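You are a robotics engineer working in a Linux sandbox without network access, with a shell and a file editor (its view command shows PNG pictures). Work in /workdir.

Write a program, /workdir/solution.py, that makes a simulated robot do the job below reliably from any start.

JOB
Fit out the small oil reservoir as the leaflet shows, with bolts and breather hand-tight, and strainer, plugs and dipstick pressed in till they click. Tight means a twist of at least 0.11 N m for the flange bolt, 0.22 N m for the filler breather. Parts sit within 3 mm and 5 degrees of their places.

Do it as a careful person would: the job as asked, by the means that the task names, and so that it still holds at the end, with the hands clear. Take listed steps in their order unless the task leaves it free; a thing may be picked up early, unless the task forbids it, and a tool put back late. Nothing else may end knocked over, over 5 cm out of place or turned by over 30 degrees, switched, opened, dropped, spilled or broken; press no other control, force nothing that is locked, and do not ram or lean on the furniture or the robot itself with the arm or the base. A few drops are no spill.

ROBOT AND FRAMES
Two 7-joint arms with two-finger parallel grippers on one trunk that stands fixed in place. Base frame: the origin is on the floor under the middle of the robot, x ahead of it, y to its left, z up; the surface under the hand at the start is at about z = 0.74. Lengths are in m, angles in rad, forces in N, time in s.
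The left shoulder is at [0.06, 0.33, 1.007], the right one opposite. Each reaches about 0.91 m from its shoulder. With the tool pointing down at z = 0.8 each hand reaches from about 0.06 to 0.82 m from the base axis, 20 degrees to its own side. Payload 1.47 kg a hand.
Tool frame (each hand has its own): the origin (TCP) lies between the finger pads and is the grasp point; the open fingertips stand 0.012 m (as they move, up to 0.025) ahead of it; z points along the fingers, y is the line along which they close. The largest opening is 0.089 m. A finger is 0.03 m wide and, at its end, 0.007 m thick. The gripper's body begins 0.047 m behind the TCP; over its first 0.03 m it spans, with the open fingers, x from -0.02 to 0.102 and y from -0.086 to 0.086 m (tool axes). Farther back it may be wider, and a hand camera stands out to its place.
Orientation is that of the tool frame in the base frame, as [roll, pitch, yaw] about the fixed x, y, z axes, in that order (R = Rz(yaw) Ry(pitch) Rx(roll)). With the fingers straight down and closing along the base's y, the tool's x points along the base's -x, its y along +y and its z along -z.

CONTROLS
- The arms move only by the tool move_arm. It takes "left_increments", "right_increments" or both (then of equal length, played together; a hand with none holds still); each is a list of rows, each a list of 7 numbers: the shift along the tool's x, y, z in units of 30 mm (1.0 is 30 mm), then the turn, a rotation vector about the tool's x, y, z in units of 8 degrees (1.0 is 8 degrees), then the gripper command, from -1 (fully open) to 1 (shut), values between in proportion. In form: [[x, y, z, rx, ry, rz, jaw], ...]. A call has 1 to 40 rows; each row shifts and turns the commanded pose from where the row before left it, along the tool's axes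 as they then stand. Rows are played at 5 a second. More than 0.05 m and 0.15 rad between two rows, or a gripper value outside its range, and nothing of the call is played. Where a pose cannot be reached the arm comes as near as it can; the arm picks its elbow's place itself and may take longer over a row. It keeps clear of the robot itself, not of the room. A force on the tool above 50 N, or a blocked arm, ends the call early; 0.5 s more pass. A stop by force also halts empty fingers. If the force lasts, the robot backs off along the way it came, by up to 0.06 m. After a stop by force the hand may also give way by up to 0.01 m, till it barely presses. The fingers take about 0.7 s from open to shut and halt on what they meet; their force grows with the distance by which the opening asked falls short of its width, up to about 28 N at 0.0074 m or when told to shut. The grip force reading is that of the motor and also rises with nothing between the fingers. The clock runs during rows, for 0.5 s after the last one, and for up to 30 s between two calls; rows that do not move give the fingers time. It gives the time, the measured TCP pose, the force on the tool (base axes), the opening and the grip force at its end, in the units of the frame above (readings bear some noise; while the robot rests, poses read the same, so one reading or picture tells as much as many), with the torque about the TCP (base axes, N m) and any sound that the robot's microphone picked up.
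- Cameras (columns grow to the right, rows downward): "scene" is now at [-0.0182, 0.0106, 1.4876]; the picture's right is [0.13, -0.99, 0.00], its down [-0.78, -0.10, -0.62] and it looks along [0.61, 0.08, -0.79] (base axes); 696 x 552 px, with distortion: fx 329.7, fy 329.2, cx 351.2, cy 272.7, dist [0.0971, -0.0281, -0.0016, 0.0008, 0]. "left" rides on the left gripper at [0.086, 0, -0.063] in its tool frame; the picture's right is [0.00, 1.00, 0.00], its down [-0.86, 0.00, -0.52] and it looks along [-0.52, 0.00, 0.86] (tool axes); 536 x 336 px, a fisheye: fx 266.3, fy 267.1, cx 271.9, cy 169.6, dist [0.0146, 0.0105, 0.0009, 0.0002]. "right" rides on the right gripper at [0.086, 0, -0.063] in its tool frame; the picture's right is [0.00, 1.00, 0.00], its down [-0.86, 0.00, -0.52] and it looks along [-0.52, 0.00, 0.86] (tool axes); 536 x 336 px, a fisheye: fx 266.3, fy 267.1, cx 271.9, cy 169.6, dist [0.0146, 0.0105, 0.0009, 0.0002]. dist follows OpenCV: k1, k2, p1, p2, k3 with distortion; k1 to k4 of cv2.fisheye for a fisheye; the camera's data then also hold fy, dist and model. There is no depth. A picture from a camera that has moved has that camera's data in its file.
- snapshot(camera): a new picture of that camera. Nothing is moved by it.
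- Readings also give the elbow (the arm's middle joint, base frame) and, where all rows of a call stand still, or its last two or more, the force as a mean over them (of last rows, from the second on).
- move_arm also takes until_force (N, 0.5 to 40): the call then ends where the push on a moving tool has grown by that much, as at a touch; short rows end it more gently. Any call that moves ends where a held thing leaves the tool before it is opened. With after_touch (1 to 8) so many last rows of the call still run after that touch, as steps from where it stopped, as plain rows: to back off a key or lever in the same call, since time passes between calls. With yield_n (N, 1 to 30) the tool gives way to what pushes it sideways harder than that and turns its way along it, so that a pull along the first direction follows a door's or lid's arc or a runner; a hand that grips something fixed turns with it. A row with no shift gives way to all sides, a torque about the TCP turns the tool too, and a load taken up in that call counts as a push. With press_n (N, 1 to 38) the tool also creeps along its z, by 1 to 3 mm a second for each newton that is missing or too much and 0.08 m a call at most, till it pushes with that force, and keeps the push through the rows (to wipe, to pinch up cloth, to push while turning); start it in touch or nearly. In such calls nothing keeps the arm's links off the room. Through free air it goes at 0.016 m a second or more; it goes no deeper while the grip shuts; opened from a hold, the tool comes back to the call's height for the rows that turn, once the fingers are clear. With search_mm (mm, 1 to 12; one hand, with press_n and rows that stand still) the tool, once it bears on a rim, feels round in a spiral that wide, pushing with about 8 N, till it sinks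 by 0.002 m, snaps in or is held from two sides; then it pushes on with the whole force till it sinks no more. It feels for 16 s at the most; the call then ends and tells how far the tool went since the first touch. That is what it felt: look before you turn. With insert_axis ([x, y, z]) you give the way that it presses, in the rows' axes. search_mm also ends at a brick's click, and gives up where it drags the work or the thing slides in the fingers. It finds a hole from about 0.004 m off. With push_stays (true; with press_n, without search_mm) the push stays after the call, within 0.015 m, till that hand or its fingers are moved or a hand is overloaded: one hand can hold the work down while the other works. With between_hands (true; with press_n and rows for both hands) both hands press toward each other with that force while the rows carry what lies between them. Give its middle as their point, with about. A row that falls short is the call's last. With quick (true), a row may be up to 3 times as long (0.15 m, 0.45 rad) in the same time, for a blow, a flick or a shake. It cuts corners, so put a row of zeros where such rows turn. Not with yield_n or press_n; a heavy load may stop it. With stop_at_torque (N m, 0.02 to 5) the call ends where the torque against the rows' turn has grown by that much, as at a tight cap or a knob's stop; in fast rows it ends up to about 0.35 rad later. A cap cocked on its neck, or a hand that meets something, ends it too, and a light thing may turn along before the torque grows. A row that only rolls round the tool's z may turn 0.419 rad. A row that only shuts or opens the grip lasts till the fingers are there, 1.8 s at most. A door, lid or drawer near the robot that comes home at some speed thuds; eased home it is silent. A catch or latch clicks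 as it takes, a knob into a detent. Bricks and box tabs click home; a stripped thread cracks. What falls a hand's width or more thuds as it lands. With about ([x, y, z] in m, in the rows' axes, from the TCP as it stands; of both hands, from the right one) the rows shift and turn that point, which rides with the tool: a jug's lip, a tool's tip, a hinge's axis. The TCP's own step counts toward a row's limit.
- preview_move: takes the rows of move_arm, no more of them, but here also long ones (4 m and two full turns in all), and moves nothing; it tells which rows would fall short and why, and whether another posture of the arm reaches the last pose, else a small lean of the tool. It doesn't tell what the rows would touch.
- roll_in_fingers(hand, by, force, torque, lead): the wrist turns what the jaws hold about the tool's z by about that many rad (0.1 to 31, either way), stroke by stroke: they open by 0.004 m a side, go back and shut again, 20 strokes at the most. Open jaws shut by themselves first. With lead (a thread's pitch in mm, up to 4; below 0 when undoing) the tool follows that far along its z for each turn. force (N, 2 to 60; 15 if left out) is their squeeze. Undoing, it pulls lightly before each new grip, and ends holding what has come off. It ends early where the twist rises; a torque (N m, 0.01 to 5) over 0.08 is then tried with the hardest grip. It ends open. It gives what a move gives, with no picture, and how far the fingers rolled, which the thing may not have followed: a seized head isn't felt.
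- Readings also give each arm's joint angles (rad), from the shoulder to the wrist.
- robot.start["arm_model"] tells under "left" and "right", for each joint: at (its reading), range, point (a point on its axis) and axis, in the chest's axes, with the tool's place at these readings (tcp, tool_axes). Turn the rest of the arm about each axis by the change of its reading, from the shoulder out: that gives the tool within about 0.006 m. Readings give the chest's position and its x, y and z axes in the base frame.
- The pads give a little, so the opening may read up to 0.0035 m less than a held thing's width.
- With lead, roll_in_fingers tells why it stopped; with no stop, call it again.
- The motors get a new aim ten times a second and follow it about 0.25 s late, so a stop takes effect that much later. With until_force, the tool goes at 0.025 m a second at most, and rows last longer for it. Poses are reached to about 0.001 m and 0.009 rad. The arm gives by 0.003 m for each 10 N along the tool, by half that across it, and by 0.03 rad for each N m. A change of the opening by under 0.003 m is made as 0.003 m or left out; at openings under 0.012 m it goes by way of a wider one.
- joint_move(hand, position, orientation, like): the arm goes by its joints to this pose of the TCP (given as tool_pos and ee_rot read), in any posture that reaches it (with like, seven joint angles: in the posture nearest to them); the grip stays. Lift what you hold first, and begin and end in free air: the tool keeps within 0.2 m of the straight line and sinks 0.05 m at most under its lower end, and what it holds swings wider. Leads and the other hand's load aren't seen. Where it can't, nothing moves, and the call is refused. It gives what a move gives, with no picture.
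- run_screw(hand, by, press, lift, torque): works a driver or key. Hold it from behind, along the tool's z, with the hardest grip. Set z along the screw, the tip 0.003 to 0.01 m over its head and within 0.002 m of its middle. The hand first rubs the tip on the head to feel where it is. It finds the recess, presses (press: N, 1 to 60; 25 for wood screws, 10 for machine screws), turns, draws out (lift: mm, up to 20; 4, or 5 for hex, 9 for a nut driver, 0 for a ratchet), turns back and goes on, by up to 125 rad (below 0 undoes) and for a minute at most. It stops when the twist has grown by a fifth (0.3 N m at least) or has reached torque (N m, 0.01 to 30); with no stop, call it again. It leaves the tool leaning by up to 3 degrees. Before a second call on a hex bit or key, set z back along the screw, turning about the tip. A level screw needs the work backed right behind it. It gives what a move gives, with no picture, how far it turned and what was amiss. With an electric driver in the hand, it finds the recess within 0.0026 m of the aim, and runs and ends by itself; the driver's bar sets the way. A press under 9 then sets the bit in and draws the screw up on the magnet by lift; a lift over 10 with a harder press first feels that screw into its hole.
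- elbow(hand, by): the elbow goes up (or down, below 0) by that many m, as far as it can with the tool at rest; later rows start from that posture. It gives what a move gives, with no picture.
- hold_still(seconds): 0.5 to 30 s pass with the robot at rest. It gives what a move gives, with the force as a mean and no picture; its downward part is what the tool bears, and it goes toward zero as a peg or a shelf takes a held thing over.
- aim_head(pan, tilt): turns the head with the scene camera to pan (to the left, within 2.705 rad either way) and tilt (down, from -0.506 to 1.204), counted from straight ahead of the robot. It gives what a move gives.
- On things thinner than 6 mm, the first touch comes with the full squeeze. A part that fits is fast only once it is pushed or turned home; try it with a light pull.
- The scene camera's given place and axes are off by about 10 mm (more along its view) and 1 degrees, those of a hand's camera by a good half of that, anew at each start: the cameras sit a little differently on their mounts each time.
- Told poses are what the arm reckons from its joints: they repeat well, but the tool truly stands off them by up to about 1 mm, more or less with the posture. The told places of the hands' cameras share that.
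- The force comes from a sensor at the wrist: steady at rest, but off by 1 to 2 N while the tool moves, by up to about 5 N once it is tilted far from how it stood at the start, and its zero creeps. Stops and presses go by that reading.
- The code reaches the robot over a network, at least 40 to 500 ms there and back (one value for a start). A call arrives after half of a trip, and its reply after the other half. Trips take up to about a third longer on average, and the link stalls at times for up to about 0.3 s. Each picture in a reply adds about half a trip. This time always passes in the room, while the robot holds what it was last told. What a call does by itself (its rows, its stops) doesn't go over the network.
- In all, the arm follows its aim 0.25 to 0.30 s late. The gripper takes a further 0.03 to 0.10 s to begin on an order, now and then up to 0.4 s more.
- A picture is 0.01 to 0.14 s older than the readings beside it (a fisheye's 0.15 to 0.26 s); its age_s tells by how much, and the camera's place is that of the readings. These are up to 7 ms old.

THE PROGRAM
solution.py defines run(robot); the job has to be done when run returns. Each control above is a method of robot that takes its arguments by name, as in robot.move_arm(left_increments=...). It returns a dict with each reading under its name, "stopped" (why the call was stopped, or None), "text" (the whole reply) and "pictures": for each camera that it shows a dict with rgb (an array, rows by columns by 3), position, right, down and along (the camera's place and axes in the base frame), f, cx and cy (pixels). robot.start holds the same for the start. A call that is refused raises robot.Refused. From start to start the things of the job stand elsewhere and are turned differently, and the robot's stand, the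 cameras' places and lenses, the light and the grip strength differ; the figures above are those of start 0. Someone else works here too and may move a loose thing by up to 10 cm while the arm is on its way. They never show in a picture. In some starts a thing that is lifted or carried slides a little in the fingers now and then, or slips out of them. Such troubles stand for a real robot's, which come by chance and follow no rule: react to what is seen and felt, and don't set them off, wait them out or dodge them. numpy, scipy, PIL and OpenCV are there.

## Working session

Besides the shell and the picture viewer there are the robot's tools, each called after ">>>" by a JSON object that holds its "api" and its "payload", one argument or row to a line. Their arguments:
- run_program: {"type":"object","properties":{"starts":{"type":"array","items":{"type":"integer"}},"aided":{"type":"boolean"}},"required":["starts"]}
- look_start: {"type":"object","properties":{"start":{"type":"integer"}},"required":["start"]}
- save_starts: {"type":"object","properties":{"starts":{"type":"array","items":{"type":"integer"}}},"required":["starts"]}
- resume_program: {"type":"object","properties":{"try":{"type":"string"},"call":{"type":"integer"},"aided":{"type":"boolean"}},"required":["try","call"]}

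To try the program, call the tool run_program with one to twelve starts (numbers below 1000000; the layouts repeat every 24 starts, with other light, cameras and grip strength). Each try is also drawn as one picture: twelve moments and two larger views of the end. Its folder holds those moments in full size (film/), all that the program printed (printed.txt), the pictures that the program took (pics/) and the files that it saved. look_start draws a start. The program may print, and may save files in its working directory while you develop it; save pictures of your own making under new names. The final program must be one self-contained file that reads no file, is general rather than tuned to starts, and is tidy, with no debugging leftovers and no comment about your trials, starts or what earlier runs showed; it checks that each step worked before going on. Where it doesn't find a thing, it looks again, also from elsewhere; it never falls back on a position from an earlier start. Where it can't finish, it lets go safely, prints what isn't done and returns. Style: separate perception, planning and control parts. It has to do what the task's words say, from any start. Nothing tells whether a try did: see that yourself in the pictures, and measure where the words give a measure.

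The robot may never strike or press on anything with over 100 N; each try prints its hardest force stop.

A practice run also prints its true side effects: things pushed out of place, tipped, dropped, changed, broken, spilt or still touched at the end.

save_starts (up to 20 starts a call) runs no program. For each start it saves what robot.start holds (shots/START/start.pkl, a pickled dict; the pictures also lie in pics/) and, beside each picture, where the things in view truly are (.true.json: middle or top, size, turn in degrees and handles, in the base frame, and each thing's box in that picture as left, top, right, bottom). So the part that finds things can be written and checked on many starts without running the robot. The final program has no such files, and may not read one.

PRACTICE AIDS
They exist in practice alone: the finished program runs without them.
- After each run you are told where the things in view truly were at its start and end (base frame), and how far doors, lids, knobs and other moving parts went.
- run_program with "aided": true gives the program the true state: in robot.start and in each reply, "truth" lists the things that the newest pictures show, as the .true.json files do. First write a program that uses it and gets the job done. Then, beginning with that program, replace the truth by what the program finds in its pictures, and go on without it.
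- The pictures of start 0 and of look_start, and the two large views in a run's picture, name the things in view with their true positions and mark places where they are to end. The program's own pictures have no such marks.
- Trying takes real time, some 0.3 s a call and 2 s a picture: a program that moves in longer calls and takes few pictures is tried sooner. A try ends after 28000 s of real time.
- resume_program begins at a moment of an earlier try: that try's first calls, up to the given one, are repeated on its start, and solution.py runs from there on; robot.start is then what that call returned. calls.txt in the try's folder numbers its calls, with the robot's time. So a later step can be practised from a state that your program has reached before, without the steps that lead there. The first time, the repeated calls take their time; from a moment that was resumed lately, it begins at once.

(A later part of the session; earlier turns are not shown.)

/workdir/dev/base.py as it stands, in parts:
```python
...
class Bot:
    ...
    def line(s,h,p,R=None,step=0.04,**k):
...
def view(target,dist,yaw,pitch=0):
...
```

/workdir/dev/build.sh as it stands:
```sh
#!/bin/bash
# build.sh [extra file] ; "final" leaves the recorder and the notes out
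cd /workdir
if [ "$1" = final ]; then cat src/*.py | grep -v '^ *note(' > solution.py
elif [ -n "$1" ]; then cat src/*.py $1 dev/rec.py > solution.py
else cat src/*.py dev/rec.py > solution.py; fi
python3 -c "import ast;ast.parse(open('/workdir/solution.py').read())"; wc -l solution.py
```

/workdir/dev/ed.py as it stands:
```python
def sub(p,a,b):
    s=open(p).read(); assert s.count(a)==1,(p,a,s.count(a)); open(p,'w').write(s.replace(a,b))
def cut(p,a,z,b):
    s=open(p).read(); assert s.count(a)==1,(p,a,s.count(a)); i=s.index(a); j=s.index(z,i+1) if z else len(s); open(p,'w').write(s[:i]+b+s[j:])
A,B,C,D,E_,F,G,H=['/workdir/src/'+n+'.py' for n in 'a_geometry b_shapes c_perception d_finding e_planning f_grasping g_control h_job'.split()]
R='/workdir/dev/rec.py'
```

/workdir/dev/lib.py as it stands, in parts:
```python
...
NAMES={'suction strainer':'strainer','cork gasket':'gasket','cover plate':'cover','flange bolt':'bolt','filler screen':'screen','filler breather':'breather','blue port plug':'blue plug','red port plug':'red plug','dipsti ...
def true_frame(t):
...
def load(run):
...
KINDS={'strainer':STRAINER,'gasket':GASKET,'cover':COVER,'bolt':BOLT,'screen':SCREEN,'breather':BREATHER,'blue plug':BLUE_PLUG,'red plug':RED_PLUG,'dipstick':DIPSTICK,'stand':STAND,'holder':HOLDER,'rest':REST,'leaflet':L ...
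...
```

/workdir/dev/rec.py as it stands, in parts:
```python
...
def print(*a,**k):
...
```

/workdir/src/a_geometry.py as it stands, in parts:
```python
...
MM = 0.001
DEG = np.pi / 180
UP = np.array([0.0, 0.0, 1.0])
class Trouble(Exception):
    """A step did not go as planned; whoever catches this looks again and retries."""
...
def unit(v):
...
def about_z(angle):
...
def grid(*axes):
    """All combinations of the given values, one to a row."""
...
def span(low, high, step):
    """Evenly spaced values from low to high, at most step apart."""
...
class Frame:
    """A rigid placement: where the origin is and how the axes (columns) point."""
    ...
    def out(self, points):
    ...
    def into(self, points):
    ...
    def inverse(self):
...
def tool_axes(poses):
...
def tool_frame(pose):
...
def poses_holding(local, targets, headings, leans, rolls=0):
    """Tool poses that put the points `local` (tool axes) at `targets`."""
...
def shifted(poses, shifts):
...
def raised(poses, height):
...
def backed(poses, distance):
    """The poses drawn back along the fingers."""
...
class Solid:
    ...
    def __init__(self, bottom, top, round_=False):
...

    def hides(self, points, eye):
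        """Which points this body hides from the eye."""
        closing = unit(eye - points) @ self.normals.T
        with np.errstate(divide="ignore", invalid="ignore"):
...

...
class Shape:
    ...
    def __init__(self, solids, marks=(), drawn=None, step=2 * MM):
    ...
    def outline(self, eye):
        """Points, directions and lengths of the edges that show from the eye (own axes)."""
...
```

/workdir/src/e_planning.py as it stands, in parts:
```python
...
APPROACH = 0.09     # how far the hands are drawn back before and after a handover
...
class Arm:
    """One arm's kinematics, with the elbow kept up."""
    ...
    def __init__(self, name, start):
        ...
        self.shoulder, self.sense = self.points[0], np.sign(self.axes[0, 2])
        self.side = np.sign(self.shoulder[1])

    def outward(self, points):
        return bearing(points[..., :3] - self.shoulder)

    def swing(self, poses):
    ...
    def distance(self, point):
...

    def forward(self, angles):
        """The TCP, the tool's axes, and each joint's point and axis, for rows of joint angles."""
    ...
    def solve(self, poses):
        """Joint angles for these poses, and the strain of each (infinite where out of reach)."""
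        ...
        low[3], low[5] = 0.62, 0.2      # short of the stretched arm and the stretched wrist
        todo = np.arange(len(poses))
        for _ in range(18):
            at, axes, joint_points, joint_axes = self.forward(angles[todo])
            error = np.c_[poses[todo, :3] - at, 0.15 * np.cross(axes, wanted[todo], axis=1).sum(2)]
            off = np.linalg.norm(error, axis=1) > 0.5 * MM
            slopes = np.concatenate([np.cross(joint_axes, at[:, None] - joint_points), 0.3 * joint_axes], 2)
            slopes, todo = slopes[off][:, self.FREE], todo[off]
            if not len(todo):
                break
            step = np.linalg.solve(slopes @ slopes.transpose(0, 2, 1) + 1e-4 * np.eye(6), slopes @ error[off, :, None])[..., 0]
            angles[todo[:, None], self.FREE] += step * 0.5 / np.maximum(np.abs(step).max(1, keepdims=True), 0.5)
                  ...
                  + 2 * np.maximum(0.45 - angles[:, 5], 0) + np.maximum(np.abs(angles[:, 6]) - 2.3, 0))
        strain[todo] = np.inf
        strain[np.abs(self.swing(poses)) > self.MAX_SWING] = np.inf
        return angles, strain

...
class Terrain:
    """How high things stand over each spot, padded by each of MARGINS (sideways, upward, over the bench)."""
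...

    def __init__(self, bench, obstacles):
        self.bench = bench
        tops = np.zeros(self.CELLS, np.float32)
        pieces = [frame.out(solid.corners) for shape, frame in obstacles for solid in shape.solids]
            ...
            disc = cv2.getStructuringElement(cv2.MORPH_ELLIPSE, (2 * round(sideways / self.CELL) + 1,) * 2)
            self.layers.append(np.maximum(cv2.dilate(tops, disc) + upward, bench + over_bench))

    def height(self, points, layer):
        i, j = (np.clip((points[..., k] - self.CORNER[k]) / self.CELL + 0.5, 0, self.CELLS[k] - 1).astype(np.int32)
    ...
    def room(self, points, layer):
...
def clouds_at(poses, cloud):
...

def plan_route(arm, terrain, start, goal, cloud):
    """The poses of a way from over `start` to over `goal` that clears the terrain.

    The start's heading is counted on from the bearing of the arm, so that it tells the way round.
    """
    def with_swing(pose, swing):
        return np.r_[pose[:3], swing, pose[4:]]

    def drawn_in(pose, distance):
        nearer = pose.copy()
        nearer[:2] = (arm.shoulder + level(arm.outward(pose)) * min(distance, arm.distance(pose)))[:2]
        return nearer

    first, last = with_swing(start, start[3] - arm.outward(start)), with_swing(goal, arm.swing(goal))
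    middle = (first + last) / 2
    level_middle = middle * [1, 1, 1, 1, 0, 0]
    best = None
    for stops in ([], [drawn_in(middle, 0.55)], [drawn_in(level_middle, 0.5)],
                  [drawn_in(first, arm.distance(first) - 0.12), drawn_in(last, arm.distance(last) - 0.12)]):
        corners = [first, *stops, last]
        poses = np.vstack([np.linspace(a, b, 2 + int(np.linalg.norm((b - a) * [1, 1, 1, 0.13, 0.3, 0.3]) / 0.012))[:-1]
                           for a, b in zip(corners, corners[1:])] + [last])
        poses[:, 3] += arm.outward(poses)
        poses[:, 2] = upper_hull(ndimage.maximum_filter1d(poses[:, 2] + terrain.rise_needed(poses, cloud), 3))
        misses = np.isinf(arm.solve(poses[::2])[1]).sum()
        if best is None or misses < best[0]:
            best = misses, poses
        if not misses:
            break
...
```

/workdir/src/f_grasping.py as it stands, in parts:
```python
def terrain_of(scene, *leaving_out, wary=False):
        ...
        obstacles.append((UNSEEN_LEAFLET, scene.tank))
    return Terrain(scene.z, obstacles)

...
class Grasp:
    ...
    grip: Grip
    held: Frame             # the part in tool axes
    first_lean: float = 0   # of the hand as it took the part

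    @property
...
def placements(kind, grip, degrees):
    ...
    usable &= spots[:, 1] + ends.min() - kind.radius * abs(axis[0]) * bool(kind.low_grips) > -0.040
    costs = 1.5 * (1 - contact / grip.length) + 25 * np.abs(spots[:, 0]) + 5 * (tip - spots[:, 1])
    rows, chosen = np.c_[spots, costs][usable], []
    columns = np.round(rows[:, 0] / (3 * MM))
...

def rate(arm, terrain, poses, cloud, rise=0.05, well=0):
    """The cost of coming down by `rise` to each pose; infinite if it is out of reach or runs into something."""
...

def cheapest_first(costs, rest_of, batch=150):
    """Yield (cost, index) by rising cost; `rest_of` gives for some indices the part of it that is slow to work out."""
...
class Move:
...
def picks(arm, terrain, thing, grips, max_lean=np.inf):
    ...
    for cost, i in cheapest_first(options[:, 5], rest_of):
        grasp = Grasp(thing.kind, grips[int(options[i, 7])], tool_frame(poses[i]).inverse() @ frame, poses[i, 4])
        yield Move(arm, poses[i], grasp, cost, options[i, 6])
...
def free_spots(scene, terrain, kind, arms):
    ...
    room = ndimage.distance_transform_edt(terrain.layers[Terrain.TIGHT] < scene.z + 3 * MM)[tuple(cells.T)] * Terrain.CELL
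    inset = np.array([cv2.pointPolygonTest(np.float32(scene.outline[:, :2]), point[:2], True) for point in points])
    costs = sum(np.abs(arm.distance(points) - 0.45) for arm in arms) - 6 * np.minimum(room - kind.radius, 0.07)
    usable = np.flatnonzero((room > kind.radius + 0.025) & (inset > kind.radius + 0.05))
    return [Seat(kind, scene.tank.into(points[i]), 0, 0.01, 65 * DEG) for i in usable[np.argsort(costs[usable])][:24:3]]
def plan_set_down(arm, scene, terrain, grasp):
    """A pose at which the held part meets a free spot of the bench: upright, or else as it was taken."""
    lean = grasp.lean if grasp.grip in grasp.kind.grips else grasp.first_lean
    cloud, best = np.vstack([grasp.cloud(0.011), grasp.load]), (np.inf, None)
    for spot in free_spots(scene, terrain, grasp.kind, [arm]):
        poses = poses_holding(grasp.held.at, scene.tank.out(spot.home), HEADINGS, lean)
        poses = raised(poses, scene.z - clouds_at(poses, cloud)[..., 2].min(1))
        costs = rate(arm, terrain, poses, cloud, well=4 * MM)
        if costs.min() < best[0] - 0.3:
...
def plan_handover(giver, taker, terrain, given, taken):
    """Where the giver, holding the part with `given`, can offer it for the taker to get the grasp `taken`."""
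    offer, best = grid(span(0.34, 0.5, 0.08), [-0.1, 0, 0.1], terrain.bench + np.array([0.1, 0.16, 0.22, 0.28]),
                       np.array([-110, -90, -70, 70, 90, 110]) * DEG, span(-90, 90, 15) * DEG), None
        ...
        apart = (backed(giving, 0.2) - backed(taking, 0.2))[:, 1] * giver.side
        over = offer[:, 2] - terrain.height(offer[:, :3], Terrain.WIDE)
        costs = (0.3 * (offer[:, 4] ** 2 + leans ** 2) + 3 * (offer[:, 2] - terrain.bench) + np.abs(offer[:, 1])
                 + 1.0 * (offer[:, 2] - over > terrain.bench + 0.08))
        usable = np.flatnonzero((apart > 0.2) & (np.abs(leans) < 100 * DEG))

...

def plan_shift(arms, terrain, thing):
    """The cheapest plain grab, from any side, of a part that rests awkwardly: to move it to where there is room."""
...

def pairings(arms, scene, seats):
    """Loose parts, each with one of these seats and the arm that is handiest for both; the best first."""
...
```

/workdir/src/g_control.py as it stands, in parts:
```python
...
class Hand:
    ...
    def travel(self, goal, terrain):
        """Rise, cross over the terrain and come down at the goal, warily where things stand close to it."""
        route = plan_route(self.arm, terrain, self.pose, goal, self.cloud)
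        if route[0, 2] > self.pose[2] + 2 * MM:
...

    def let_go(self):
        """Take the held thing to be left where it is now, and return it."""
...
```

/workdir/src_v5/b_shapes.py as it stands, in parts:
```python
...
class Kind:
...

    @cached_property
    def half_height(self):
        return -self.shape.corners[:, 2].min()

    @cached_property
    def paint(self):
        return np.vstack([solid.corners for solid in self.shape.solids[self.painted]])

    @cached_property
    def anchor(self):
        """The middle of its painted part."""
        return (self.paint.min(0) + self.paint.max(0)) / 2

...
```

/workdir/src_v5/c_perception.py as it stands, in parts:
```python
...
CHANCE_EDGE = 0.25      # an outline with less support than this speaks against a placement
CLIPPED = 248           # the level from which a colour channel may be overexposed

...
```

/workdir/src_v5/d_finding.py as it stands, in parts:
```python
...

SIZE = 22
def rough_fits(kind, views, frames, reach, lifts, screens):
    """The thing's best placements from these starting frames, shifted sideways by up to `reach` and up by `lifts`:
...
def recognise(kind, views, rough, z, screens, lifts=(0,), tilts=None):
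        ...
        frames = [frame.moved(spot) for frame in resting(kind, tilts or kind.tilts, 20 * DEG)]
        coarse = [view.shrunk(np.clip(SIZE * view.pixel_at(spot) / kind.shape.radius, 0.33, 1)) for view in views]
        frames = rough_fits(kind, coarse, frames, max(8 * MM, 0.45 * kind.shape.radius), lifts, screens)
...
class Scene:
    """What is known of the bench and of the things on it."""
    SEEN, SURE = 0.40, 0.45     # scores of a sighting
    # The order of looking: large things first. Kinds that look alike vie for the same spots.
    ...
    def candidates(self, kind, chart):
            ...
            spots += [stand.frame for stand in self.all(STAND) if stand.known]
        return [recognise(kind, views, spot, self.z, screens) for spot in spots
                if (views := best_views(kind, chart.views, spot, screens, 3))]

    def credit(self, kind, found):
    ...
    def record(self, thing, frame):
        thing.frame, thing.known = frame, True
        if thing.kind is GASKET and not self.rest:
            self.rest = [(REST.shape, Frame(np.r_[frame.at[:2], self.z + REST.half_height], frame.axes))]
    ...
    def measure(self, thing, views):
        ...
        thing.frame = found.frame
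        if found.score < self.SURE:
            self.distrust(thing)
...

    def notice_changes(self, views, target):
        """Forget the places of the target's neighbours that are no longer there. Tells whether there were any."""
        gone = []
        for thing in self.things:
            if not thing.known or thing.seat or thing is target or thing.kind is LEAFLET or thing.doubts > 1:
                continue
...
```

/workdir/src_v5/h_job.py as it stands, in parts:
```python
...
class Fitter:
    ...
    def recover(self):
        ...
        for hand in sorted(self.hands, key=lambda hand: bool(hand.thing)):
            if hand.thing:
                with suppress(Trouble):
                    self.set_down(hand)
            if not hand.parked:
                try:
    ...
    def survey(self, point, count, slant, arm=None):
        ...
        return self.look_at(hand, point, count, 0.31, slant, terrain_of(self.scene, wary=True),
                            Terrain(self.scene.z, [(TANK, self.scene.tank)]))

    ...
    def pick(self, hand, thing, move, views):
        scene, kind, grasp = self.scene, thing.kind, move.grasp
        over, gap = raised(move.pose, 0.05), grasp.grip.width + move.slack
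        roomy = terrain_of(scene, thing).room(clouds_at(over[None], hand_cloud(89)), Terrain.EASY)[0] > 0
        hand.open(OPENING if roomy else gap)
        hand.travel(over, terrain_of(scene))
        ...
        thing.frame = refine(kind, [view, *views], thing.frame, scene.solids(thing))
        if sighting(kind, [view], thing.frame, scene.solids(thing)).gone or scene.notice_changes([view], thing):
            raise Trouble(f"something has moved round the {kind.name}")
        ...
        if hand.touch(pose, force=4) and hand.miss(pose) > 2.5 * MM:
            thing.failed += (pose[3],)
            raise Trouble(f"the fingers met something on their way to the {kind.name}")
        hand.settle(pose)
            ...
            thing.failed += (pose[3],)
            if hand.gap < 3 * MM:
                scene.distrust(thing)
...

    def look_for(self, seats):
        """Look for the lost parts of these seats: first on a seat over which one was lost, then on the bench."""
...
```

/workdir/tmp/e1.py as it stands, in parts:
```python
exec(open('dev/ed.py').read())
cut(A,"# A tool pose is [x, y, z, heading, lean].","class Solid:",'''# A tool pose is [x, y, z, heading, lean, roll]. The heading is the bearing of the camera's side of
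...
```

```bash
cd /workdir && cat > tmp/e2.py <<'EOF'
exec(open('dev/ed.py').read())
# ---- geometry
sub(A,'''    def hides(self, points, eye):
        return np.any([solid.hides(points, eye) for solid in self.solids], 0)
''','''    @cached_property
    def surface(self):
        """Points all over the sides of its solids."""
        return np.vstack([np.vstack(np.linspace(solid.bottom, solid.top, 2 + int(np.ptp(solid.corners[:, 2]) / self.step)))
                          for solid in self.solids])

    def contains(self, points):
        return np.any([(points @ solid.normals.T < solid.offsets).all(1) for solid in self.solids], 0)

    def hides(self, points, eye):
        return np.any([solid.hides(points, eye) for solid in self.solids], 0)
''')
# ---- arm
sub(E_,'''        self.side = np.sign(self.shoulder[1])
''','''        self.side = np.sign(self.shoulder[1])
        self.wrist = self.tool.into(self.points[5])
        self.length = np.linalg.norm(self.points[[0, 5]] - self.points[3], axis=1).sum()    # from shoulder to wrist
''')
sub(E_,'''    def forward(self, angles):''','''    def overreach(self, poses):
        """By how much the arm is too short for each pose; below 0, how much it has to spare."""
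        x, y, z = ((self.shoulder - poses[:, None, :3]) @ tool_axes(poses))[:, 0].T
        return np.hypot(np.hypot(x, y) - np.hypot(*self.wrist[:2]), z - self.wrist[2]) - self.length

    def forward(self, angles):''')
sub(E_,'''        todo = np.arange(len(poses))
''','''        beyond = (self.overreach(poses) > 0) | (np.abs(self.swing(poses)) > self.MAX_SWING)
        todo = np.flatnonzero(~beyond)
''')
sub(E_,'''        for _ in range(18):
            at, axes''','''        for _ in range(18):
            if not len(todo):
                break
            at, axes''')
sub(E_,'''            if not len(todo):
                break
            step =''','''            step =''')
sub(E_,'''        strain[todo] = np.inf
        strain[np.abs(self.swing(poses)) > self.MAX_SWING] = np.inf
''','''        strain[todo] = strain[beyond] = np.inf
''')
sub(E_,'''    def __init__(self, bench, obstacles):
        self.bench = bench
''','''    def __init__(self, tank, obstacles):
        self.tank, self.bench = tank, tank.at[2] - BENCH_BELOW_FLANGE
''')
sub(E_,"+ upward, bench + over_bench))","+ upward, self.bench + over_bench))")
sub(E_,'''    def height(self, points, layer):''','''    def inset(self, points):
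        """How far these points are inside the bench's edge."""
        local = self.tank.into(points)
        return np.minimum(local - BENCH_TOP.min(0), BENCH_TOP.max(0) - local)[:, :2].min(1)

    def height(self, points, layer):''')
s=open(F).read(); i=s.index("def rate(arm, terrain, poses"); j=s.index("def cheapest_first"); rate=s[i:j]; open(F,'w').write(s[:i]+s[j:])
cut(E_,"def plan_route(arm, terrain, start, goal, cloud):","    def with_swing",rate+'''def plan_route(arm, terrain, start, goal, cloud):
    """The poses of a way up from `start`, across the terrain, and down to `goal`."""
    across = plan_crossing(arm, terrain, start, goal, cloud)
    up, down = (plan_climb(arm, terrain, pose, top[2], cloud) for pose, top in ((start, across[0]), (goal, across[-1])))
    if len(up) > 2 or len(down) > 2:
        across = plan_crossing(arm, terrain, up[-1], down[-1], cloud)
    return np.array([*up[:-1], across[0]]), across, np.array([across[-1], *down[-2::-1]])


def plan_climb(arm, terrain, pose, height, cloud):
    """Poses from this one up to this height: straight up if the arm reaches so far, else easing it step by step."""
    poses = [pose, shifted(pose, UP * (height - pose[2]))]
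    if height - pose[2] < 0.01 or arm.overreach(poses[1][None])[0] < -6 * MM:
        return poses
    aside, tip = [0, -6 * MM, 6 * MM], [0, -4 * DEG, 4 * DEG]
    steps, poses = grid(aside, aside, [0.01], [0], tip, tip), [pose]
    while poses[-1][2] < height:
        tries = poses[-1] + steps
        poses.append(tries[np.argmin(rate(arm, terrain, tries, cloud, 0) + 0.02 * np.count_nonzero(steps, 1))])
    return poses


def plan_crossing(arm, terrain, start, goal, cloud):
    """The poses of a way from over `start` to over `goal` that clears the terrain.

    The start's heading is counted on from the bearing of the arm, so that it tells the way round.
    """
''')
cut(G,"        route = plan_route(self.arm, terrain, self.pose, goal, self.cloud)","    def let_go",'''        up, across, down = plan_route(self.arm, terrain, self.pose, goal, self.cloud)
        if np.ptp(up[:, 2]) > 2 * MM:
            self.glide(up, **{"step": 0.01} if len(up) > 2 else {})
        self.glide(across)
        if np.ptp(down[:, 2]) > 1 * MM:
            self.glide(down[1:], step=5 * MM, until_force=6)

''')
# ---- grasping
sub(F,"return Terrain(scene.z, obstacles)","return Terrain(scene.tank, obstacles)")
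sub(H,"Terrain(self.scene.z, [(TANK, self.scene.tank)])","Terrain(self.scene.tank, [(TANK, self.scene.tank)])")
sub(F,'''    held: Frame             # the part in tool axes
    first_lean: float = 0   # of the hand as it took the part
''','''    held: Frame             # the part in tool axes
    taken: tuple = (0, 0)   # the lean and roll of the hand as it took the part
''')
sub(F,"tool_frame(poses[i]).inverse() @ frame, poses[i, 4])","tool_frame(poses[i]).inverse() @ frame, poses[i, 4:])")
sub(F,'''    costs = 1.5 * (1 - contact / grip.length) + 25 * np.abs(spots[:, 0]) + 5 * (tip - spots[:, 1])
''','''    patch = grid(span(-grip.length / 2, grip.length / 2, 0.5 * MM), span(-1, 1, 0.25) * min(grip.width / 4, 7 * MM))
    costs = 1.5 * (inside_pad(*patch.T) < 1 * MM).mean(1) + 25 * np.abs(spots[:, 0]) + 5 * (tip - spots[:, 1])
''')
sub(F,'''    inset = np.array([cv2.pointPolygonTest(np.float32(scene.outline[:, :2]), point[:2], True) for point in points])
    costs = sum(np.abs(arm.distance(points) - 0.45) for arm in arms) - 6 * np.minimum(room - kind.radius, 0.07)
''','''    inset = terrain.inset(points)
    costs = (sum(np.abs(arm.distance(points) - 0.45) for arm in arms) - 6 * np.minimum(room - kind.radius, 0.07)
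             - 3 * np.minimum(inset, 0.16))
''')
sub(F,'''    lean = grasp.lean if grasp.grip in grasp.kind.grips else grasp.first_lean
''','''    attitude = (grasp.lean, 0) if grasp.grip in grasp.kind.grips else grasp.taken
''')
sub(F,'''HEADINGS, lean)
        poses = raised(poses, scene.z - clouds_at(poses, cloud)[..., 2].min(1))
''','''HEADINGS, *attitude)
        poses[:, 2] += scene.z - clouds_at(poses, cloud)[..., 2].min(1)
''')
sub(F,"grid(span(0.34, 0.5, 0.08), [-0.1, 0, 0.1]","grid(span(0.34, 0.52, 0.06), [-0.1, 0, 0.1]")
sub(F,'''                 + 1.0 * (offer[:, 2] - over > terrain.bench + 0.08))
''','''                 + 1.0 * (below > terrain.bench + 0.08) + 10 * np.maximum(0.1 - terrain.inset(offer[:, :3]), 0))
''')
sub(F,"over = offer[:, 2] - terrain.height(offer[:, :3], Terrain.WIDE)","below = terrain.height(offer[:, :3], Terrain.WIDE)")
cut(F,"def plan_shift(arms, terrain, thing):","def pairings",'''def rate_grabs(arm, terrain, thing, gap, tries):
    """Rate rows of heading, lean, roll, and the x and depth of the part on pads that stand this far apart.

    Returns the tool poses, the widths that the jaws will shut on, how much is amiss with each, and their costs.
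    """
    kind, tip, (headings, leans, rolls, x, depth) = thing.kind, fingertip(gap), tries.T
    poses = poses_holding(np.c_[x, 0 * x, tip - depth], thing.frame.out(kind.anchor), headings, leans, rolls)
    axes = tool_axes(poses)
    points = np.float32(thing.frame.out(kind.shape.surface) - poses[:, None, :3]) @ np.float32(axes)

    def inside_pad(points):
        return np.minimum(15 * MM - np.abs(points[..., 0]), tip - points[..., 2])

    standouts = np.where(inside_pad(points) > -1 * MM, np.multiply.outer([-1, 1], points[..., 1]), -1)
    met = np.float32(standouts > standouts.max(2, keepdims=True) - 0.5 * MM)
    touches = (met[:, :, None] @ points)[:, :, 0] / met.sum(2, keepdims=True)
    poses = shifted(poses, axes[..., 1] * touches[..., 1].mean(0)[:, None])
    widths, hold = touches[1, :, 1] - touches[0, :, 1], inside_pad(touches).min(0)
    skew = np.arccos(unit(touches[1] - touches[0])[:, 1].clip(-1, 1))
    hand, beyond = clouds_at(poses, hand_cloud(round(gap / MM))), arm.overreach(poses)
    hits, near = ((hand[..., 2] < terrain.height(hand, layer)).sum(1) for layer in (Terrain.TIGHT, Terrain.SNUG))
    amiss = np.maximum([hits / 4, (2.5 * MM - hold) / MM, (widths + 5 * MM - gap) / MM, (8 * MM - widths) / MM,
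                        (skew - 25 * DEG) / (5 * DEG), (beyond + 8 * MM) / (4 * MM), (-0.04 - points[..., 2].min(1)) / 0.005,
                        (np.abs(arm.swing(poses)) - arm.MAX_SWING) / (5 * DEG)], 0).sum(0)
    costs = (np.abs(leans) + 2 * np.abs(rolls) + 25 * np.abs(x) + 3 * skew + 150 * np.maximum(8 * MM - hold, 0)
             + 0.03 * near + 20 * np.maximum(beyond + 0.03, 0) + bad_luck(thing, headings))
    return poses, widths, amiss, costs


def plan_shift(arms, terrain, thing):
    """A plain grab, from any side, of a part that rests awkwardly: to move it to where there is room.

    Grabs are drawn at random, then ever closer round the best ones so far.
    """
    kind, frame, moves = thing.kind, thing.frame, []
    random, gap = np.random.default_rng(thing.setbacks), 2 * kind.radius + 8 * MM
    low, high = np.array([[-180, -35, -55, -13, 2], [180, 60, 55, 13, 18]]) * [DEG, DEG, DEG, MM, MM]
    for arm in arms if gap < OPENING else ():
        tries = random.uniform(low, high, (3000, 5))
        for spread in 0.1 * 0.8 ** np.arange(12):
            poses, widths, amiss, costs = rate_grabs(arm, terrain, thing, gap, tries)
            best = np.argsort(2 * amiss + (amiss > 0) + costs)[:100]
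            scatter = random.normal(0, spread * (high - low), (1000, 5))
            tries = np.vstack([tries[best], np.clip(tries[best].repeat(10, 0) + scatter, low, high)])
        for i in best[amiss[best] == 0]:
            held = tool_frame(poses[i]).inverse() @ frame
            grip = Grip(frame.into(poses[i, :3]), 0, widths[i], give=widths[i] - 3 * MM)
            way_in = np.array([raised(poses[i], height) for height in (0, 0.015, 0.03, 0.05)])
            if np.isfinite(rate(arm, terrain, way_in, hand_cloud(round(gap / MM)), 0)).all():
                moves.append(Move(arm, poses[i], Grasp(kind, grip, held, poses[i, 4:]), costs[i], gap - widths[i]))
                break
    return Plan(min(moves, key=lambda move: move.cost)) if moves else None


''')
# ---- finding
sub(D,'''SIZE = 22
def rough_fits''','''def rough_fits''')
sub(D,"SIZE * view.pixel_at(spot)","ROUGH_RADIUS * view.pixel_at(spot)")
sub(C,"CLIPPED = 248 ","ROUGH_RADIUS = 22       # in pixels, to which a thing's picture is shrunk to find out how it rests\nCLIPPED = 248 ")
sub(D,"SEEN, SURE = 0.40, 0.45     # scores of a sighting","SEEN = 0.40     # the score from which a sighting counts")
sub(D,"found.score < self.SURE","found.score < self.SEEN")
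sub(D,'''        return [recognise(kind, views, spot, self.z, screens) for spot in spots
                if (views := best_views(kind, chart.views, spot, screens, 3))]
''','''        seen = [recognise(kind, views, spot, self.z, screens) for spot in spots
                if (views := best_views(kind, chart.views, spot, screens, 3))]
        return [found for found in seen if TANK.contains(self.tank.into(found.frame.out(kind.shape.corners))).mean() < 0.15]
''')
sub(D,'''        thing.frame, thing.known = frame, True
''','''        if thing.frame and np.linalg.norm(frame.at - thing.frame.at) > 0.015:
            thing.failed = ()
        thing.frame, thing.known = frame, True
''')
sub(D,'''    def notice_changes(self, views, target):
        """Forget the places of the target's neighbours that are no longer there. Tells whether there were any."""''','''    def notice_changes(self, views, *leaving_out):
        """Forget the places of loose things that these views show to be gone. Tells whether there were any."""''')
sub(D,"thing.seat or thing is target or","thing.seat or thing in leaving_out or")
# ---- job
sub(H,'''        over, gap = raised(move.pose, 0.05), grasp.grip.width + move.slack
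''','''        over, gap = raised(move.pose, 0.05), grasp.grip.width + move.slack
        thing.failed += (move.pose[3],)
''')
sub(H,"        if sighting(kind, [view], thing.frame, scene.solids(thing)).gone or scene.notice_changes([view], thing):","        if scene.notice_changes([view]):")
sub(H,'''            thing.failed += (pose[3],)
            raise Trouble(f"the fingers met''','''            raise Trouble(f"the fingers met''')
sub(H,'''            thing.failed += (pose[3],)
            if hand.gap''','''            if hand.gap''')
sub(H,'''            if hand.thing:
                with suppress(Trouble):
                    self.set_down(hand)
''','''            for put_down in (self.set_down, self.set_down, self.lower):
                if hand.thing:
                    with suppress(Trouble):
                        put_down(hand)
''')
sub(H,'''    def look_for(self, seats):''','''    def lower(self, hand):
        """Leave the held part on whatever is straight beneath it."""
        hand.touch(shifted(hand.pose, UP * (self.scene.z - hand.pose[2])))
        self.release(hand)

    def look_for(self, seats):''')
EOF
python3 tmp/e2.py && dev/build.sh && python3 dev/lint.py
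cat > dev/t46.py <<'EOF'
exec(open('dev/lib.py').read())
st=pickle.load(open('/workdir/shots/12/start.pkl','rb')); arms=[Arm(n,st) for n in('left','right')]
tank=Frame(np.array([.57,.04,.876])); ter=Terrain(tank,[(TANK,tank)])
rng=np.random.default_rng(0)
for k in range(10):
    th=Thing(BOLT,Frame(np.array([.676,-.029,.74+.01175])+rng.normal(0,.0007,3)*[1,1,0],about_z(rng.uniform(0,7))),True,setbacks=k)
    t0=time.time(); p=plan_shift(arms,ter,th); dt=time.time()-t0
    if p is None: print('none',dt); continue
    m=p.pick; print(m.arm.name,np.round(m.pose[3:]/DEG),np.round(m.grasp.held.out(BOLT.anchor)/MM,1),'w %.1f cost %.2f %.1fs'%(m.grasp.grip.width/MM,m.cost,dt),end=' ')
    home=np.r_[m.arm.shoulder[:2]+[0.2,0.22*m.arm.side],1.1,m.arm.side*48*DEG,0,0]
    R=plan_route(m.arm,ter,home,raised(m.pose,.05),hand_cloud(29)); print([(len(r),int(np.isinf(m.arm.solve(r)[1]).sum())) for r in R])
EOF
OMP_NUM_THREADS=1 python3 dev/t46.py
```

```text
2421 solution.py
undefined set()
unused [] {'_'} []
right [24.  4. 41.] [-9.6 -0.2 20.3] w 22.7 cost 3.08 1.9s [(2, 0), (64, 0), (2, 0)]
right [23.  2. 41.] [-7.  -0.1 20. ] w 22.9 cost 3.06 1.7s [(2, 0), (64, 0), (2, 0)]
right [27.  6. 40.] [-10.8  -0.1  19.9] w 22.9 cost 2.98 1.5s [(2, 0), (64, 0), (2, 0)]
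right [23.  2. 42.] [-9.4 -0.3 20.4] w 22.6 cost 3.39 1.6s [(2, 0), (64, 0), (2, 0)]
right [25.  5. 41.] [-10.9  -0.2  20.1] w 22.9 cost 3.04 1.5s [(2, 0), (64, 0), (2, 0)]
right [22.  3. 42.] [-7.9 -0.7 20.8] w 22.0 cost 3.32 1.4s [(2, 0), (64, 0), (2, 0)]
right [31.  8. 38.] [-10.4  -0.7  20.5] w 22.2 cost 3.00 1.6s [(2, 0), (64, 0), (2, 0)]
right [33.  8. 38.] [-10.6  -0.7  21. ] w 22.2 cost 3.17 1.5s [(2, 0), (64, 0), (2, 0)]
right [31.  7. 41.] [-11.1  -0.2  20.2] w 23.0 cost 3.15 1.5s [(2, 0), (64, 0), (2, 0)]
right [24.  4. 41.] [-10.3  -0.7  20.8] w 22.1 cost 3.21 1.6s [(2, 0), (64, 0), (2, 0)]
```

```bash
cd /workdir && cat > dev/mk47.py <<'EOF'
# true layouts from the logs
exec(open('dev/lib.py').read())
out={}
for r in sorted(glob.glob('runs/02[56]_*')):
    s=int(r.split('start')[1]); L=pickle.load(open(r+'/log.pkl','rb')); T={}
    for d in L[:18]:
        for t in d.get('truth') or []:
            n=t['name']; k=(n,tuple(np.round(t['centre'][:2],2))) if 'flange bolt' in n else n
            T.setdefault(k,t)
    d=next(d for d in L[12:] if d.get('tank'))
    out[s%24]=(d['tank'],list(T.values())); print(s%24,len(T),np.round(d['tank'][0],3))
pickle.dump(out,open('tmp/layouts.pkl','wb'))
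EOF
OMP_NUM_THREADS=1 python3 dev/mk47.py
cat > dev/t47.py <<'EOF'
# plan whole jobs on true layouts and check the routes
exec(open('dev/lib.py').read())
cv2.setNumThreads(1)
LAY=pickle.load(open('tmp/layouts.pkl','rb'))
st=pickle.load(open('/workdir/shots/0/start.pkl','rb')); arms=[Arm(n,st) for n in('left','right')]
def home(a): return np.r_[a.shoulder[:2]+[0.2,0.22*a.side],1.1,a.side*48*DEG,0,0]
def true_scene(lay):
    (at,yaw),T=LAY[lay]; sc=Scene(Frame(at,about_z(yaw)))
    for t in T:
        k=KINDS[NAMES[t['name']]]; free=[x for x in sc.all(k) if not x.known]
        if free: sc.record(free[0],true_frame(t))
    return sc
def norm(a,p): p=p.copy(); p[3]=a.outward(p)+a.swing(p); return p
def misses(a,ter,p,q,cloud):
    R=plan_route(a,ter,norm(a,p),q,cloud); n=sum(int(np.isinf(a.solve(r)[1]).sum()) for r in R)
    return ('!%d'%n if n else '')+('^' if len(R[0])>2 or len(R[2])>2 else '')
def trip(sc,th,seat_,arm):
    o=''; ter=terrain_of(sc); p=home(arm); eyes=[]
    for _ in range(2):
        v=plan_view(arm,ter,p,th.frame.out(th.kind.anchor),.16,35*DEG,eyes,terrain_of(sc,th))
        if v is None: o+='noview '; continue
        o+=misses(arm,ter,p,v,hand_cloud(89)); p=v; eyes.append(tool_frame(v).out(CAMERA_AT))
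    pl=plan_trip(arms,sc,th,seat_)
    if pl is None: return o+'NONE',None
    m=pl.pick; a=m.arm; ter2=terrain_of(sc,th)
    o+='%s%d(%.1f)'%(a.name[0],round(m.pose[4]/DEG),m.cost)+misses(a,ter,p if a is arm else home(a),raised(m.pose,.05),hand_cloud(round((m.grasp.grip.width+m.slack)/MM)))
    p=raised(m.pose,.1 if th.kind is DIPSTICK else .04); g=m.grasp; cl=lambda g:np.vstack([hand_cloud(round(g.grip.width/MM)),g.load])
    if pl.handover:
        h=pl.handover; o+=' H%.1f@%.2f'%(h.cost,ter.inset(h.giving[None,:3])[0])+misses(a,ter2,p,backed(h.giving,APPROACH),cl(g)); a=pl.put.arm; g=h.grasp; p=backed(h.taking,APPROACH); o+=misses(a,ter2,home(a),p,hand_cloud(50))
    if pl.seat is seat_:
        o+=' seat%d(%.1f)'%(round(pl.put.pose[4]/DEG),pl.put.cost)+misses(a,ter2,p,raised(pl.put.pose,seat_.clear+.012),cl(g)); return o,sc.tank@Frame(seat_.home)
    q=plan_set_down(a,sc,ter2,g)
    if q is None: return o+' NOSETDOWN',None
    return o+(' spot' if pl.put else ' SHIFT')+misses(a,ter2,p,raised(q,.02),cl(g)),tool_frame(q)@g.held
if __name__=='__main__' and len(sys.argv)>1:
  for lay in map(int,sys.argv[1:]):
    sc=true_scene(lay); line=[]; t0=time.time()
    for stp in LEAFLET_STEPS:
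        for _ in range(3*len(stp)):
            seats=[s for s in stp if not any(t.seat is s for t in sc.things)]
            ch=pairings(arms,sc,seats) if seats else []
            if not ch: break
            th,s,arm=ch[0]; o,fr=trip(sc,th,s,arm)
            if any(w in o for w in('!','^','NO','SHIFT','spot','noview','H')) or float(o.split('(')[1][:3])>1.5: line.append(th.kind.name+' '+o)
            if fr is None: th.known=False; continue
            th.frame=fr
            if 'seat' in o: th.seat=s
    print(lay,'%.0fs'%(time.time()-t0),'left %d'%sum(1 for t in sc.things if not t.seat and t.kind.grips),' | '.join(line),flush=True)
EOF
(OMP_NUM_THREADS=1 python3 dev/t47.py 0 1 2 3 4 5 6 7 8 9 10 11 > tmp/o0.txt 2>&1 &  OMP_NUM_THREADS=1 python3 dev/t47.py 12 13 14 15 16 17 18 19 20 21 22 23 > tmp/o1.txt 2>&1; wait); cat tmp/o0.txt tmp/o1.txt
```

```text
12 16 [0.57  0.04  0.876]
13 16 [ 0.62  -0.01   0.875]
14 17 [ 0.47  -0.01   0.876]
15 16 [ 0.57  -0.11   0.876]
16 16 [0.62  0.039 0.876]
17 16 [ 0.67  -0.06   0.876]
18 16 [ 0.47  -0.011  0.876]
19 16 [ 0.47  -0.01   0.876]
20 16 [0.52  0.04  0.876]
21 16 [0.621 0.04  0.875]
22 16 [ 0.47  -0.11   0.876]
23 16 [ 0.67  -0.06   0.876]
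0 16 [0.62  0.09  0.875]
1 16 [ 0.571 -0.059  0.876]
2 16 [ 0.47  -0.01   0.876]
3 16 [ 0.621 -0.01   0.877]
4 16 [ 0.62  -0.01   0.876]
5 16 [ 0.62  -0.06   0.876]
6 16 [0.57  0.19  0.876]
7 17 [0.62  0.04  0.876]
8 16 [ 0.57  -0.01   0.876]
9 16 [0.52  0.14  0.876]
10 16 [0.62  0.039 0.877]
11 16 [ 0.669 -0.009  0.875]
0 23s left 0 strainer l0(0.3) H0.9@0.09 seat10(0.8) | bolt r25(2.9) seat25(0.4)
1 25s left 0 strainer l0(0.3) H1.0@0.14 seat0(0.3) | bolt r52(3.9) H1.1@0.15 seat0(0.7) | bolt r-10(3.9)^ seat-10(0.5)^ | blue plug r-20(2.6) seat-20(0.7)
2 14s left 0 strainer l0(0.3) H1.1@0.12 seat0(0.3)
3 24s left 0 strainer l0(0.3) H1.1@0.09 seat0(0.3) | breather r30(1.9) seat30(0.6)
4 21s left 0 strainer l0(0.3) H1.0@0.09 seat0(0.3) | bolt r20(2.1) seat20(0.4)
5 20s left 0 strainer l0(0.3) H1.0@0.09 seat0(0.3) | bolt r-15(3.8) seat-15(0.3) | bolt ^r0(1.0) seat0(0.3)
6 20s left 0 strainer l0(0.3) H0.8@0.14 seat10(1.5) | bolt l-20(1.7) seat-20(0.7) | screen r25(2.1) seat25(0.7)
Traceback (most recent call last):
  File "/workdir/dev/t47.py", line 37, in <module>
    sc=true_scene(lay); line=[]; t0=time.time()
  File "/workdir/dev/t47.py", line 10, in true_scene
    k=KINDS[NAMES[t['name']]]; free=[x for x in sc.all(k) if not x.known]
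            ~~~~~^^^^^^^^^^^
KeyError: 'blue relay'
12 19s left 0 strainer l0(0.3) H1.1@0.08 seat0(0.3) | bolt r5(3.0) SHIFT
13 23s left 0 strainer l0(0.3) H1.0@0.09 seat0(0.3) | screen r10(1.9) seat10(0.5)
Traceback (most recent call last):
  File "/workdir/dev/t47.py", line 37, in <module>
    sc=true_scene(lay); line=[]; t0=time.time()
  File "/workdir/dev/t47.py", line 10, in true_scene
    k=KINDS[NAMES[t['name']]]; free=[x for x in sc.all(k) if not x.known]
            ~~~~~^^^^^^^^^^^
KeyError: 'red button head'
```

```bash
cd /workdir && cat > tmp/q.py <<'EOF'
exec(open('dev/lib.py').read())
for r in sorted(glob.glob('runs/02[156]_*')):
    s=int(r.split('start')[1]); L=pickle.load(open(r+'/log.pkl','rb')); T={}
    for i,d in enumerate(L):
        for t in d.get('truth') or []:
            if t['name'] not in NAMES: T.setdefault(t['name'],(i,t))
    for i,t in T.values(): print(s,s%24,i,t)
EOF
OMP_NUM_THREADS=1 python3 tmp/q.py
```

```text
127 7 17 {'name': 'red button head', 'centre': [0.565, 0.959, 0.752], 'size': [0.04, 0.04, 0.024], 'yaw': -90.0, 'tilt': 0, 'foot_top_z': [0.74, 0.764]}
127 7 17 {'name': 'blue relay', 'centre': [0.646, 0.966, 0.772], 'size': [0.022, 0.028, 0.044], 'yaw': -90.0, 'tilt': 0, 'foot_top_z': [0.75, 0.794]}
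130 10 68 {'name': 'seal kit', 'centre': [0.7, -0.92, 0.749], 'size': [0.125, 0.052, 0.019], 'yaw': 0.0, 'tilt': 0, 'foot_top_z': [0.74, 0.759]}
130 10 68 {'name': 'brown mailer left inner wall', 'centre': [0.545, -0.991, 0.741], 'handles': [[0.545, -0.968, 0.741]], 'moves': 'turns', 'axis': [1.0, 0.0, 0.0], 'pivot': [0.545, -1.022, 0.741], 'now': 0.0, 'shut_open': [90.0, 0.0]}
130 10 210 {'name': 'brown mailer left wall top', 'centre': [0.545, -1.025, 0.741], 'moves': 'turns', 'axis': [1.0, 0.0, 0.0], 'pivot': [0.545, -1.029, 0.741], 'now': 0.0, 'shut_open': [90.0, 0.0]}
130 10 210 {'name': 'brown mailer left outer wall', 'centre': [0.545, -1.06, 0.741], 'moves': 'turns', 'axis': [1.0, 0.0, 0.0], 'pivot': [0.545, -1.092, 0.741], 'now': -0.0, 'shut_open': [90.0, 0.0]}
134 14 17 {'name': 'red button head', 'centre': [0.415, 0.909, 0.752], 'size': [0.04, 0.04, 0.024], 'yaw': -90.0, 'tilt': 0, 'foot_top_z': [0.74, 0.764]}
136 16 40 {'name': 'red button head', 'centre': [0.565, 0.959, 0.752], 'size': [0.04, 0.04, 0.024], 'yaw': -90.0, 'tilt': 0, 'foot_top_z': [0.74, 0.764]}
139 19 24 {'name': 'seal kit', 'centre': [0.55, -0.97, 0.749], 'size': [0.125, 0.052, 0.019], 'yaw': 0.0, 'tilt': 0, 'foot_top_z': [0.74, 0.759]}
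151 7 17 {'name': 'blue relay', 'centre': [0.646, 0.966, 0.772], 'size': [0.022, 0.028, 0.044], 'yaw': -90.0, 'tilt': 0, 'foot_top_z': [0.75, 0.794]}
151 7 18 {'name': 'red button head', 'centre': [0.565, 0.959, 0.752], 'size': [0.04, 0.04, 0.024], 'yaw': -90.0, 'tilt': 0, 'foot_top_z': [0.74, 0.764]}
```

```bash
cd /workdir && sed -i "s/    for t in T:\n        k=KINDS/X/; s/k=KINDS\[NAMES\[t\['name'\]\]\]; free=\[x for x in sc.all(k) if not x.known\]/k=KINDS.get(NAMES.get(t['name'])); free=[x for x in sc.all(k) if not x.known]/" dev/t47.py && (OMP_NUM_THREADS=1 python3 dev/t47.py 7 8 9 10 11 14 15 16 > tmp/o0.txt 2>&1 &  OMP_NUM_THREADS=1 python3 dev/t47.py 17 18 19 20 21 22 23 > tmp/o1.txt 2>&1; wait); cat tmp/o0.txt tmp/o1.txt
```

```text
7 18s left 0 strainer l0(0.2) H1.0@0.09 seat5(0.6)
8 13s left 0 strainer l0(0.3) H1.1@0.14 seat0(0.3)
9 12s left 0 strainer l0(0.3) H1.1@0.13 seat0(0.4) | bolt l-20(1.9) seat-20(1.9)^
10 19s left 0 strainer l0(0.3) H1.0@0.09 seat0(0.8) | screen r15(1.8) seat15(0.6)
11 34s left 0 strainer l20(0.6) H0.8@0.10 seat5(0.8) | bolt r-15(2.3) seat-15(1.6) | screen r0(0.8) seat0(1.0)!2 | red plug r0(0.4) H2.0@0.11 seat10(1.0)
14 14s left 0 strainer l0(0.3) H1.1@0.12 seat0(0.3)
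15 25s left 0 strainer l0(0.3) H0.9@0.14 seat0(0.3) | blue plug r0(0.4) H1.9@0.13 seat20(1.8) | red plug r-10(1.5)^ seat-10(0.5)^
16 31s left 0 strainer r25(1.2) spot | bolt r10(2.4)^ seat10(0.5)^
17 42s left 0 strainer l0(0.3) H0.9@0.10 seat0(0.7) | breather r60(3.7) spot!7
18 18s left 0 strainer l0(0.7) H1.1@0.12 seat0(0.3) | bolt l-20(3.1) seat-20(1.9)
19 13s left 0 strainer r0(0.6) H1.1@0.12 seat0(0.3)
20 16s left 0 strainer l0(0.3) H1.1@0.13 seat0(0.3) | blue plug r-20(1.9) seat-20(0.7)^
21 20s left 0 strainer r0(0.3) H1.0@0.09 seat0(0.3) | bolt r0(0.5) H2.2@0.09 seat5(1.1)
22 18s left 0 strainer r0(0.3) H1.0@0.12 seat0(0.3) | bolt r-20(2.1) seat-20(0.7)
23 24s left 0 strainer l0(0.3) H0.9@0.10 seat0(0.7) | bolt r0(0.5) H2.0@0.10 seat15(1.6) | bolt r-10(2.1) seat-10(0.7)
```

```bash
cd /workdir && cat > tmp/q.py <<'EOF'
import sys
lay=sys.argv[1:]; sys.argv=sys.argv[:1]
s=open('dev/t47.py').read()
s=s.replace("    return ('!%d'%n","""    if n:
        print(a.name,p,q)
        for r in R:
            ang,st=a.solve(r); ov=a.overreach(r)
            for i in np.flatnonzero(np.isinf(st)): print('   ',i,len(r),r[i],'over %.3f'%ov[i],'swing %d'%(a.swing(r[i])/DEG),np.round(ang[i],2))
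    return ('!%d'%n""").replace("len(sys.argv)>1","1").replace("sys.argv[1:]",repr(lay))
exec(s)
EOF
(OMP_NUM_THREADS=1 python3 tmp/q.py 11 > tmp/o0.txt 2>&1 &  OMP_NUM_THREADS=1 python3 tmp/q.py 17 > tmp/o1.txt 2>&1; wait); cat tmp/o0.txt tmp/o1.txt
```

```text
right [ 0.6452 -0.4107  0.8353  6.0214  0.      0.    ] [ 0.665  -0.0117  0.9715  0.5236  0.      0.    ]
    51 52 [ 0.665  -0.0117  0.9795  0.5236  0.      0.    ] over -0.003 swing 2 [ 0.48  0.94  0.    0.62 -0.    1.61 -0.04]
    0 2 [ 0.665  -0.0117  0.9795  0.5236  0.      0.    ] over -0.003 swing 2 [ 0.48  0.94  0.    0.62 -0.    1.61 -0.04]
11 38s left 0 strainer l20(0.6) H0.8@0.10 seat5(0.8) | bolt r-15(2.3) seat-15(1.6) | screen r0(0.8) seat0(1.0)!2 | red plug r0(0.4) H2.0@0.11 seat10(1.0)
right [ 0.9098 -0.1984  0.8268  0.6458  1.0472  0.    ] [ 0.537  -0.5379  0.8065  4.1888  1.0472  0.    ]
    17 67 [ 0.7427 -0.2532  0.9326  0.3141  1.0472  0.    ] over -0.211 swing 11 [ 0.14  0.45  0.    1.78  2.26  0.2  -2.35]
    18 67 [ 0.7346 -0.2593  0.9301  0.2582  1.0472  0.    ] over -0.221 swing 8 [ 0.14  0.43  0.    1.79  2.43  0.2  -2.5 ]
    19 67 [ 0.7265 -0.2653  0.9276  0.2021  1.0472  0.    ] over -0.230 swing 6 [ 0.13  0.42  0.    1.8   2.64  0.2  -2.68]
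    20 67 [ 0.7184 -0.2714  0.9252  0.1458  1.0472  0.    ] over -0.239 swing 3 [ 0.11  0.4   0.    1.82  2.87  0.2  -2.89]
    21 67 [ 0.7103 -0.2775  0.9227  0.0893  1.0472  0.    ] over -0.247 swing 0 [ 0.09  0.38  0.    1.85  2.97  0.2  -2.97]
    22 67 [ 0.7022 -0.2836  0.9202  0.0325  1.0472  0.    ] over -0.256 swing -2 [ 0.06  0.36  0.    1.89 -2.97  0.2   2.97]
    23 67 [ 0.6941 -0.2896  0.9178 -0.0244  1.0472  0.    ] over -0.264 swing -5 [ 0.05  0.33  0.    1.94 -2.8   0.2   2.84]
17 43s left 0 strainer l0(0.3) H0.9@0.10 seat0(0.7) | breather r60(3.7) spot!7
```

```bash
cd /workdir && cat > tmp/e3.py <<'EOF'
exec(open('dev/ed.py').read())
cut(E_,"    level_middle = middle","        corners = [first",'''    scatter = np.random.default_rng(0).uniform(-1, 1, (24, 2, 6)) * [0.1, 0.1, 0, 40 * DEG, 40 * DEG, 0]
    detours = np.linspace(first, last, 4)[1:3] + scatter
    best = None
    for stops in ([], [drawn_in(middle, 0.55)], [drawn_in(middle * [1, 1, 1, 1, 0, 0], 0.5)],
                  [drawn_in(first, arm.distance(first) - 0.12), drawn_in(last, arm.distance(last) - 0.12)], *detours):
''')
sub(E_,"        misses = np.isinf(arm.solve(poses[::2])[1]).sum()\n","        misses = np.isinf(arm.solve(poses[1:-1:2])[1]).sum()\n")
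EOF
python3 tmp/e3.py; (OMP_NUM_THREADS=1 python3 tmp/q.py 11 > tmp/o0.txt 2>&1 &  OMP_NUM_THREADS=1 python3 tmp/q.py 17 > tmp/o1.txt 2>&1; wait); cat tmp/o0.txt tmp/o1.txt
```

```text
right [ 0.6452 -0.4107  0.8353  6.0214  0.      0.    ] [ 0.665  -0.0117  0.9715  0.5236  0.      0.    ]
    36 37 [ 0.665  -0.0117  0.9795  0.5236  0.      0.    ] over -0.003 swing 2 [ 0.48  0.94  0.    0.62 -0.    1.61 -0.04]
    0 2 [ 0.665  -0.0117  0.9795  0.5236  0.      0.    ] over -0.003 swing 2 [ 0.48  0.94  0.    0.62 -0.    1.61 -0.04]
11 41s left 0 strainer l20(0.6) H0.8@0.10 seat5(0.8) | bolt r-15(2.3) seat-15(1.6) | screen r0(0.8) seat0(1.0)!2 | red plug r0(0.4) H2.0@0.11 seat10(1.0)
17 48s left 0 strainer l0(0.3) H0.9@0.10 seat0(0.7) | breather r60(3.7) spot
```

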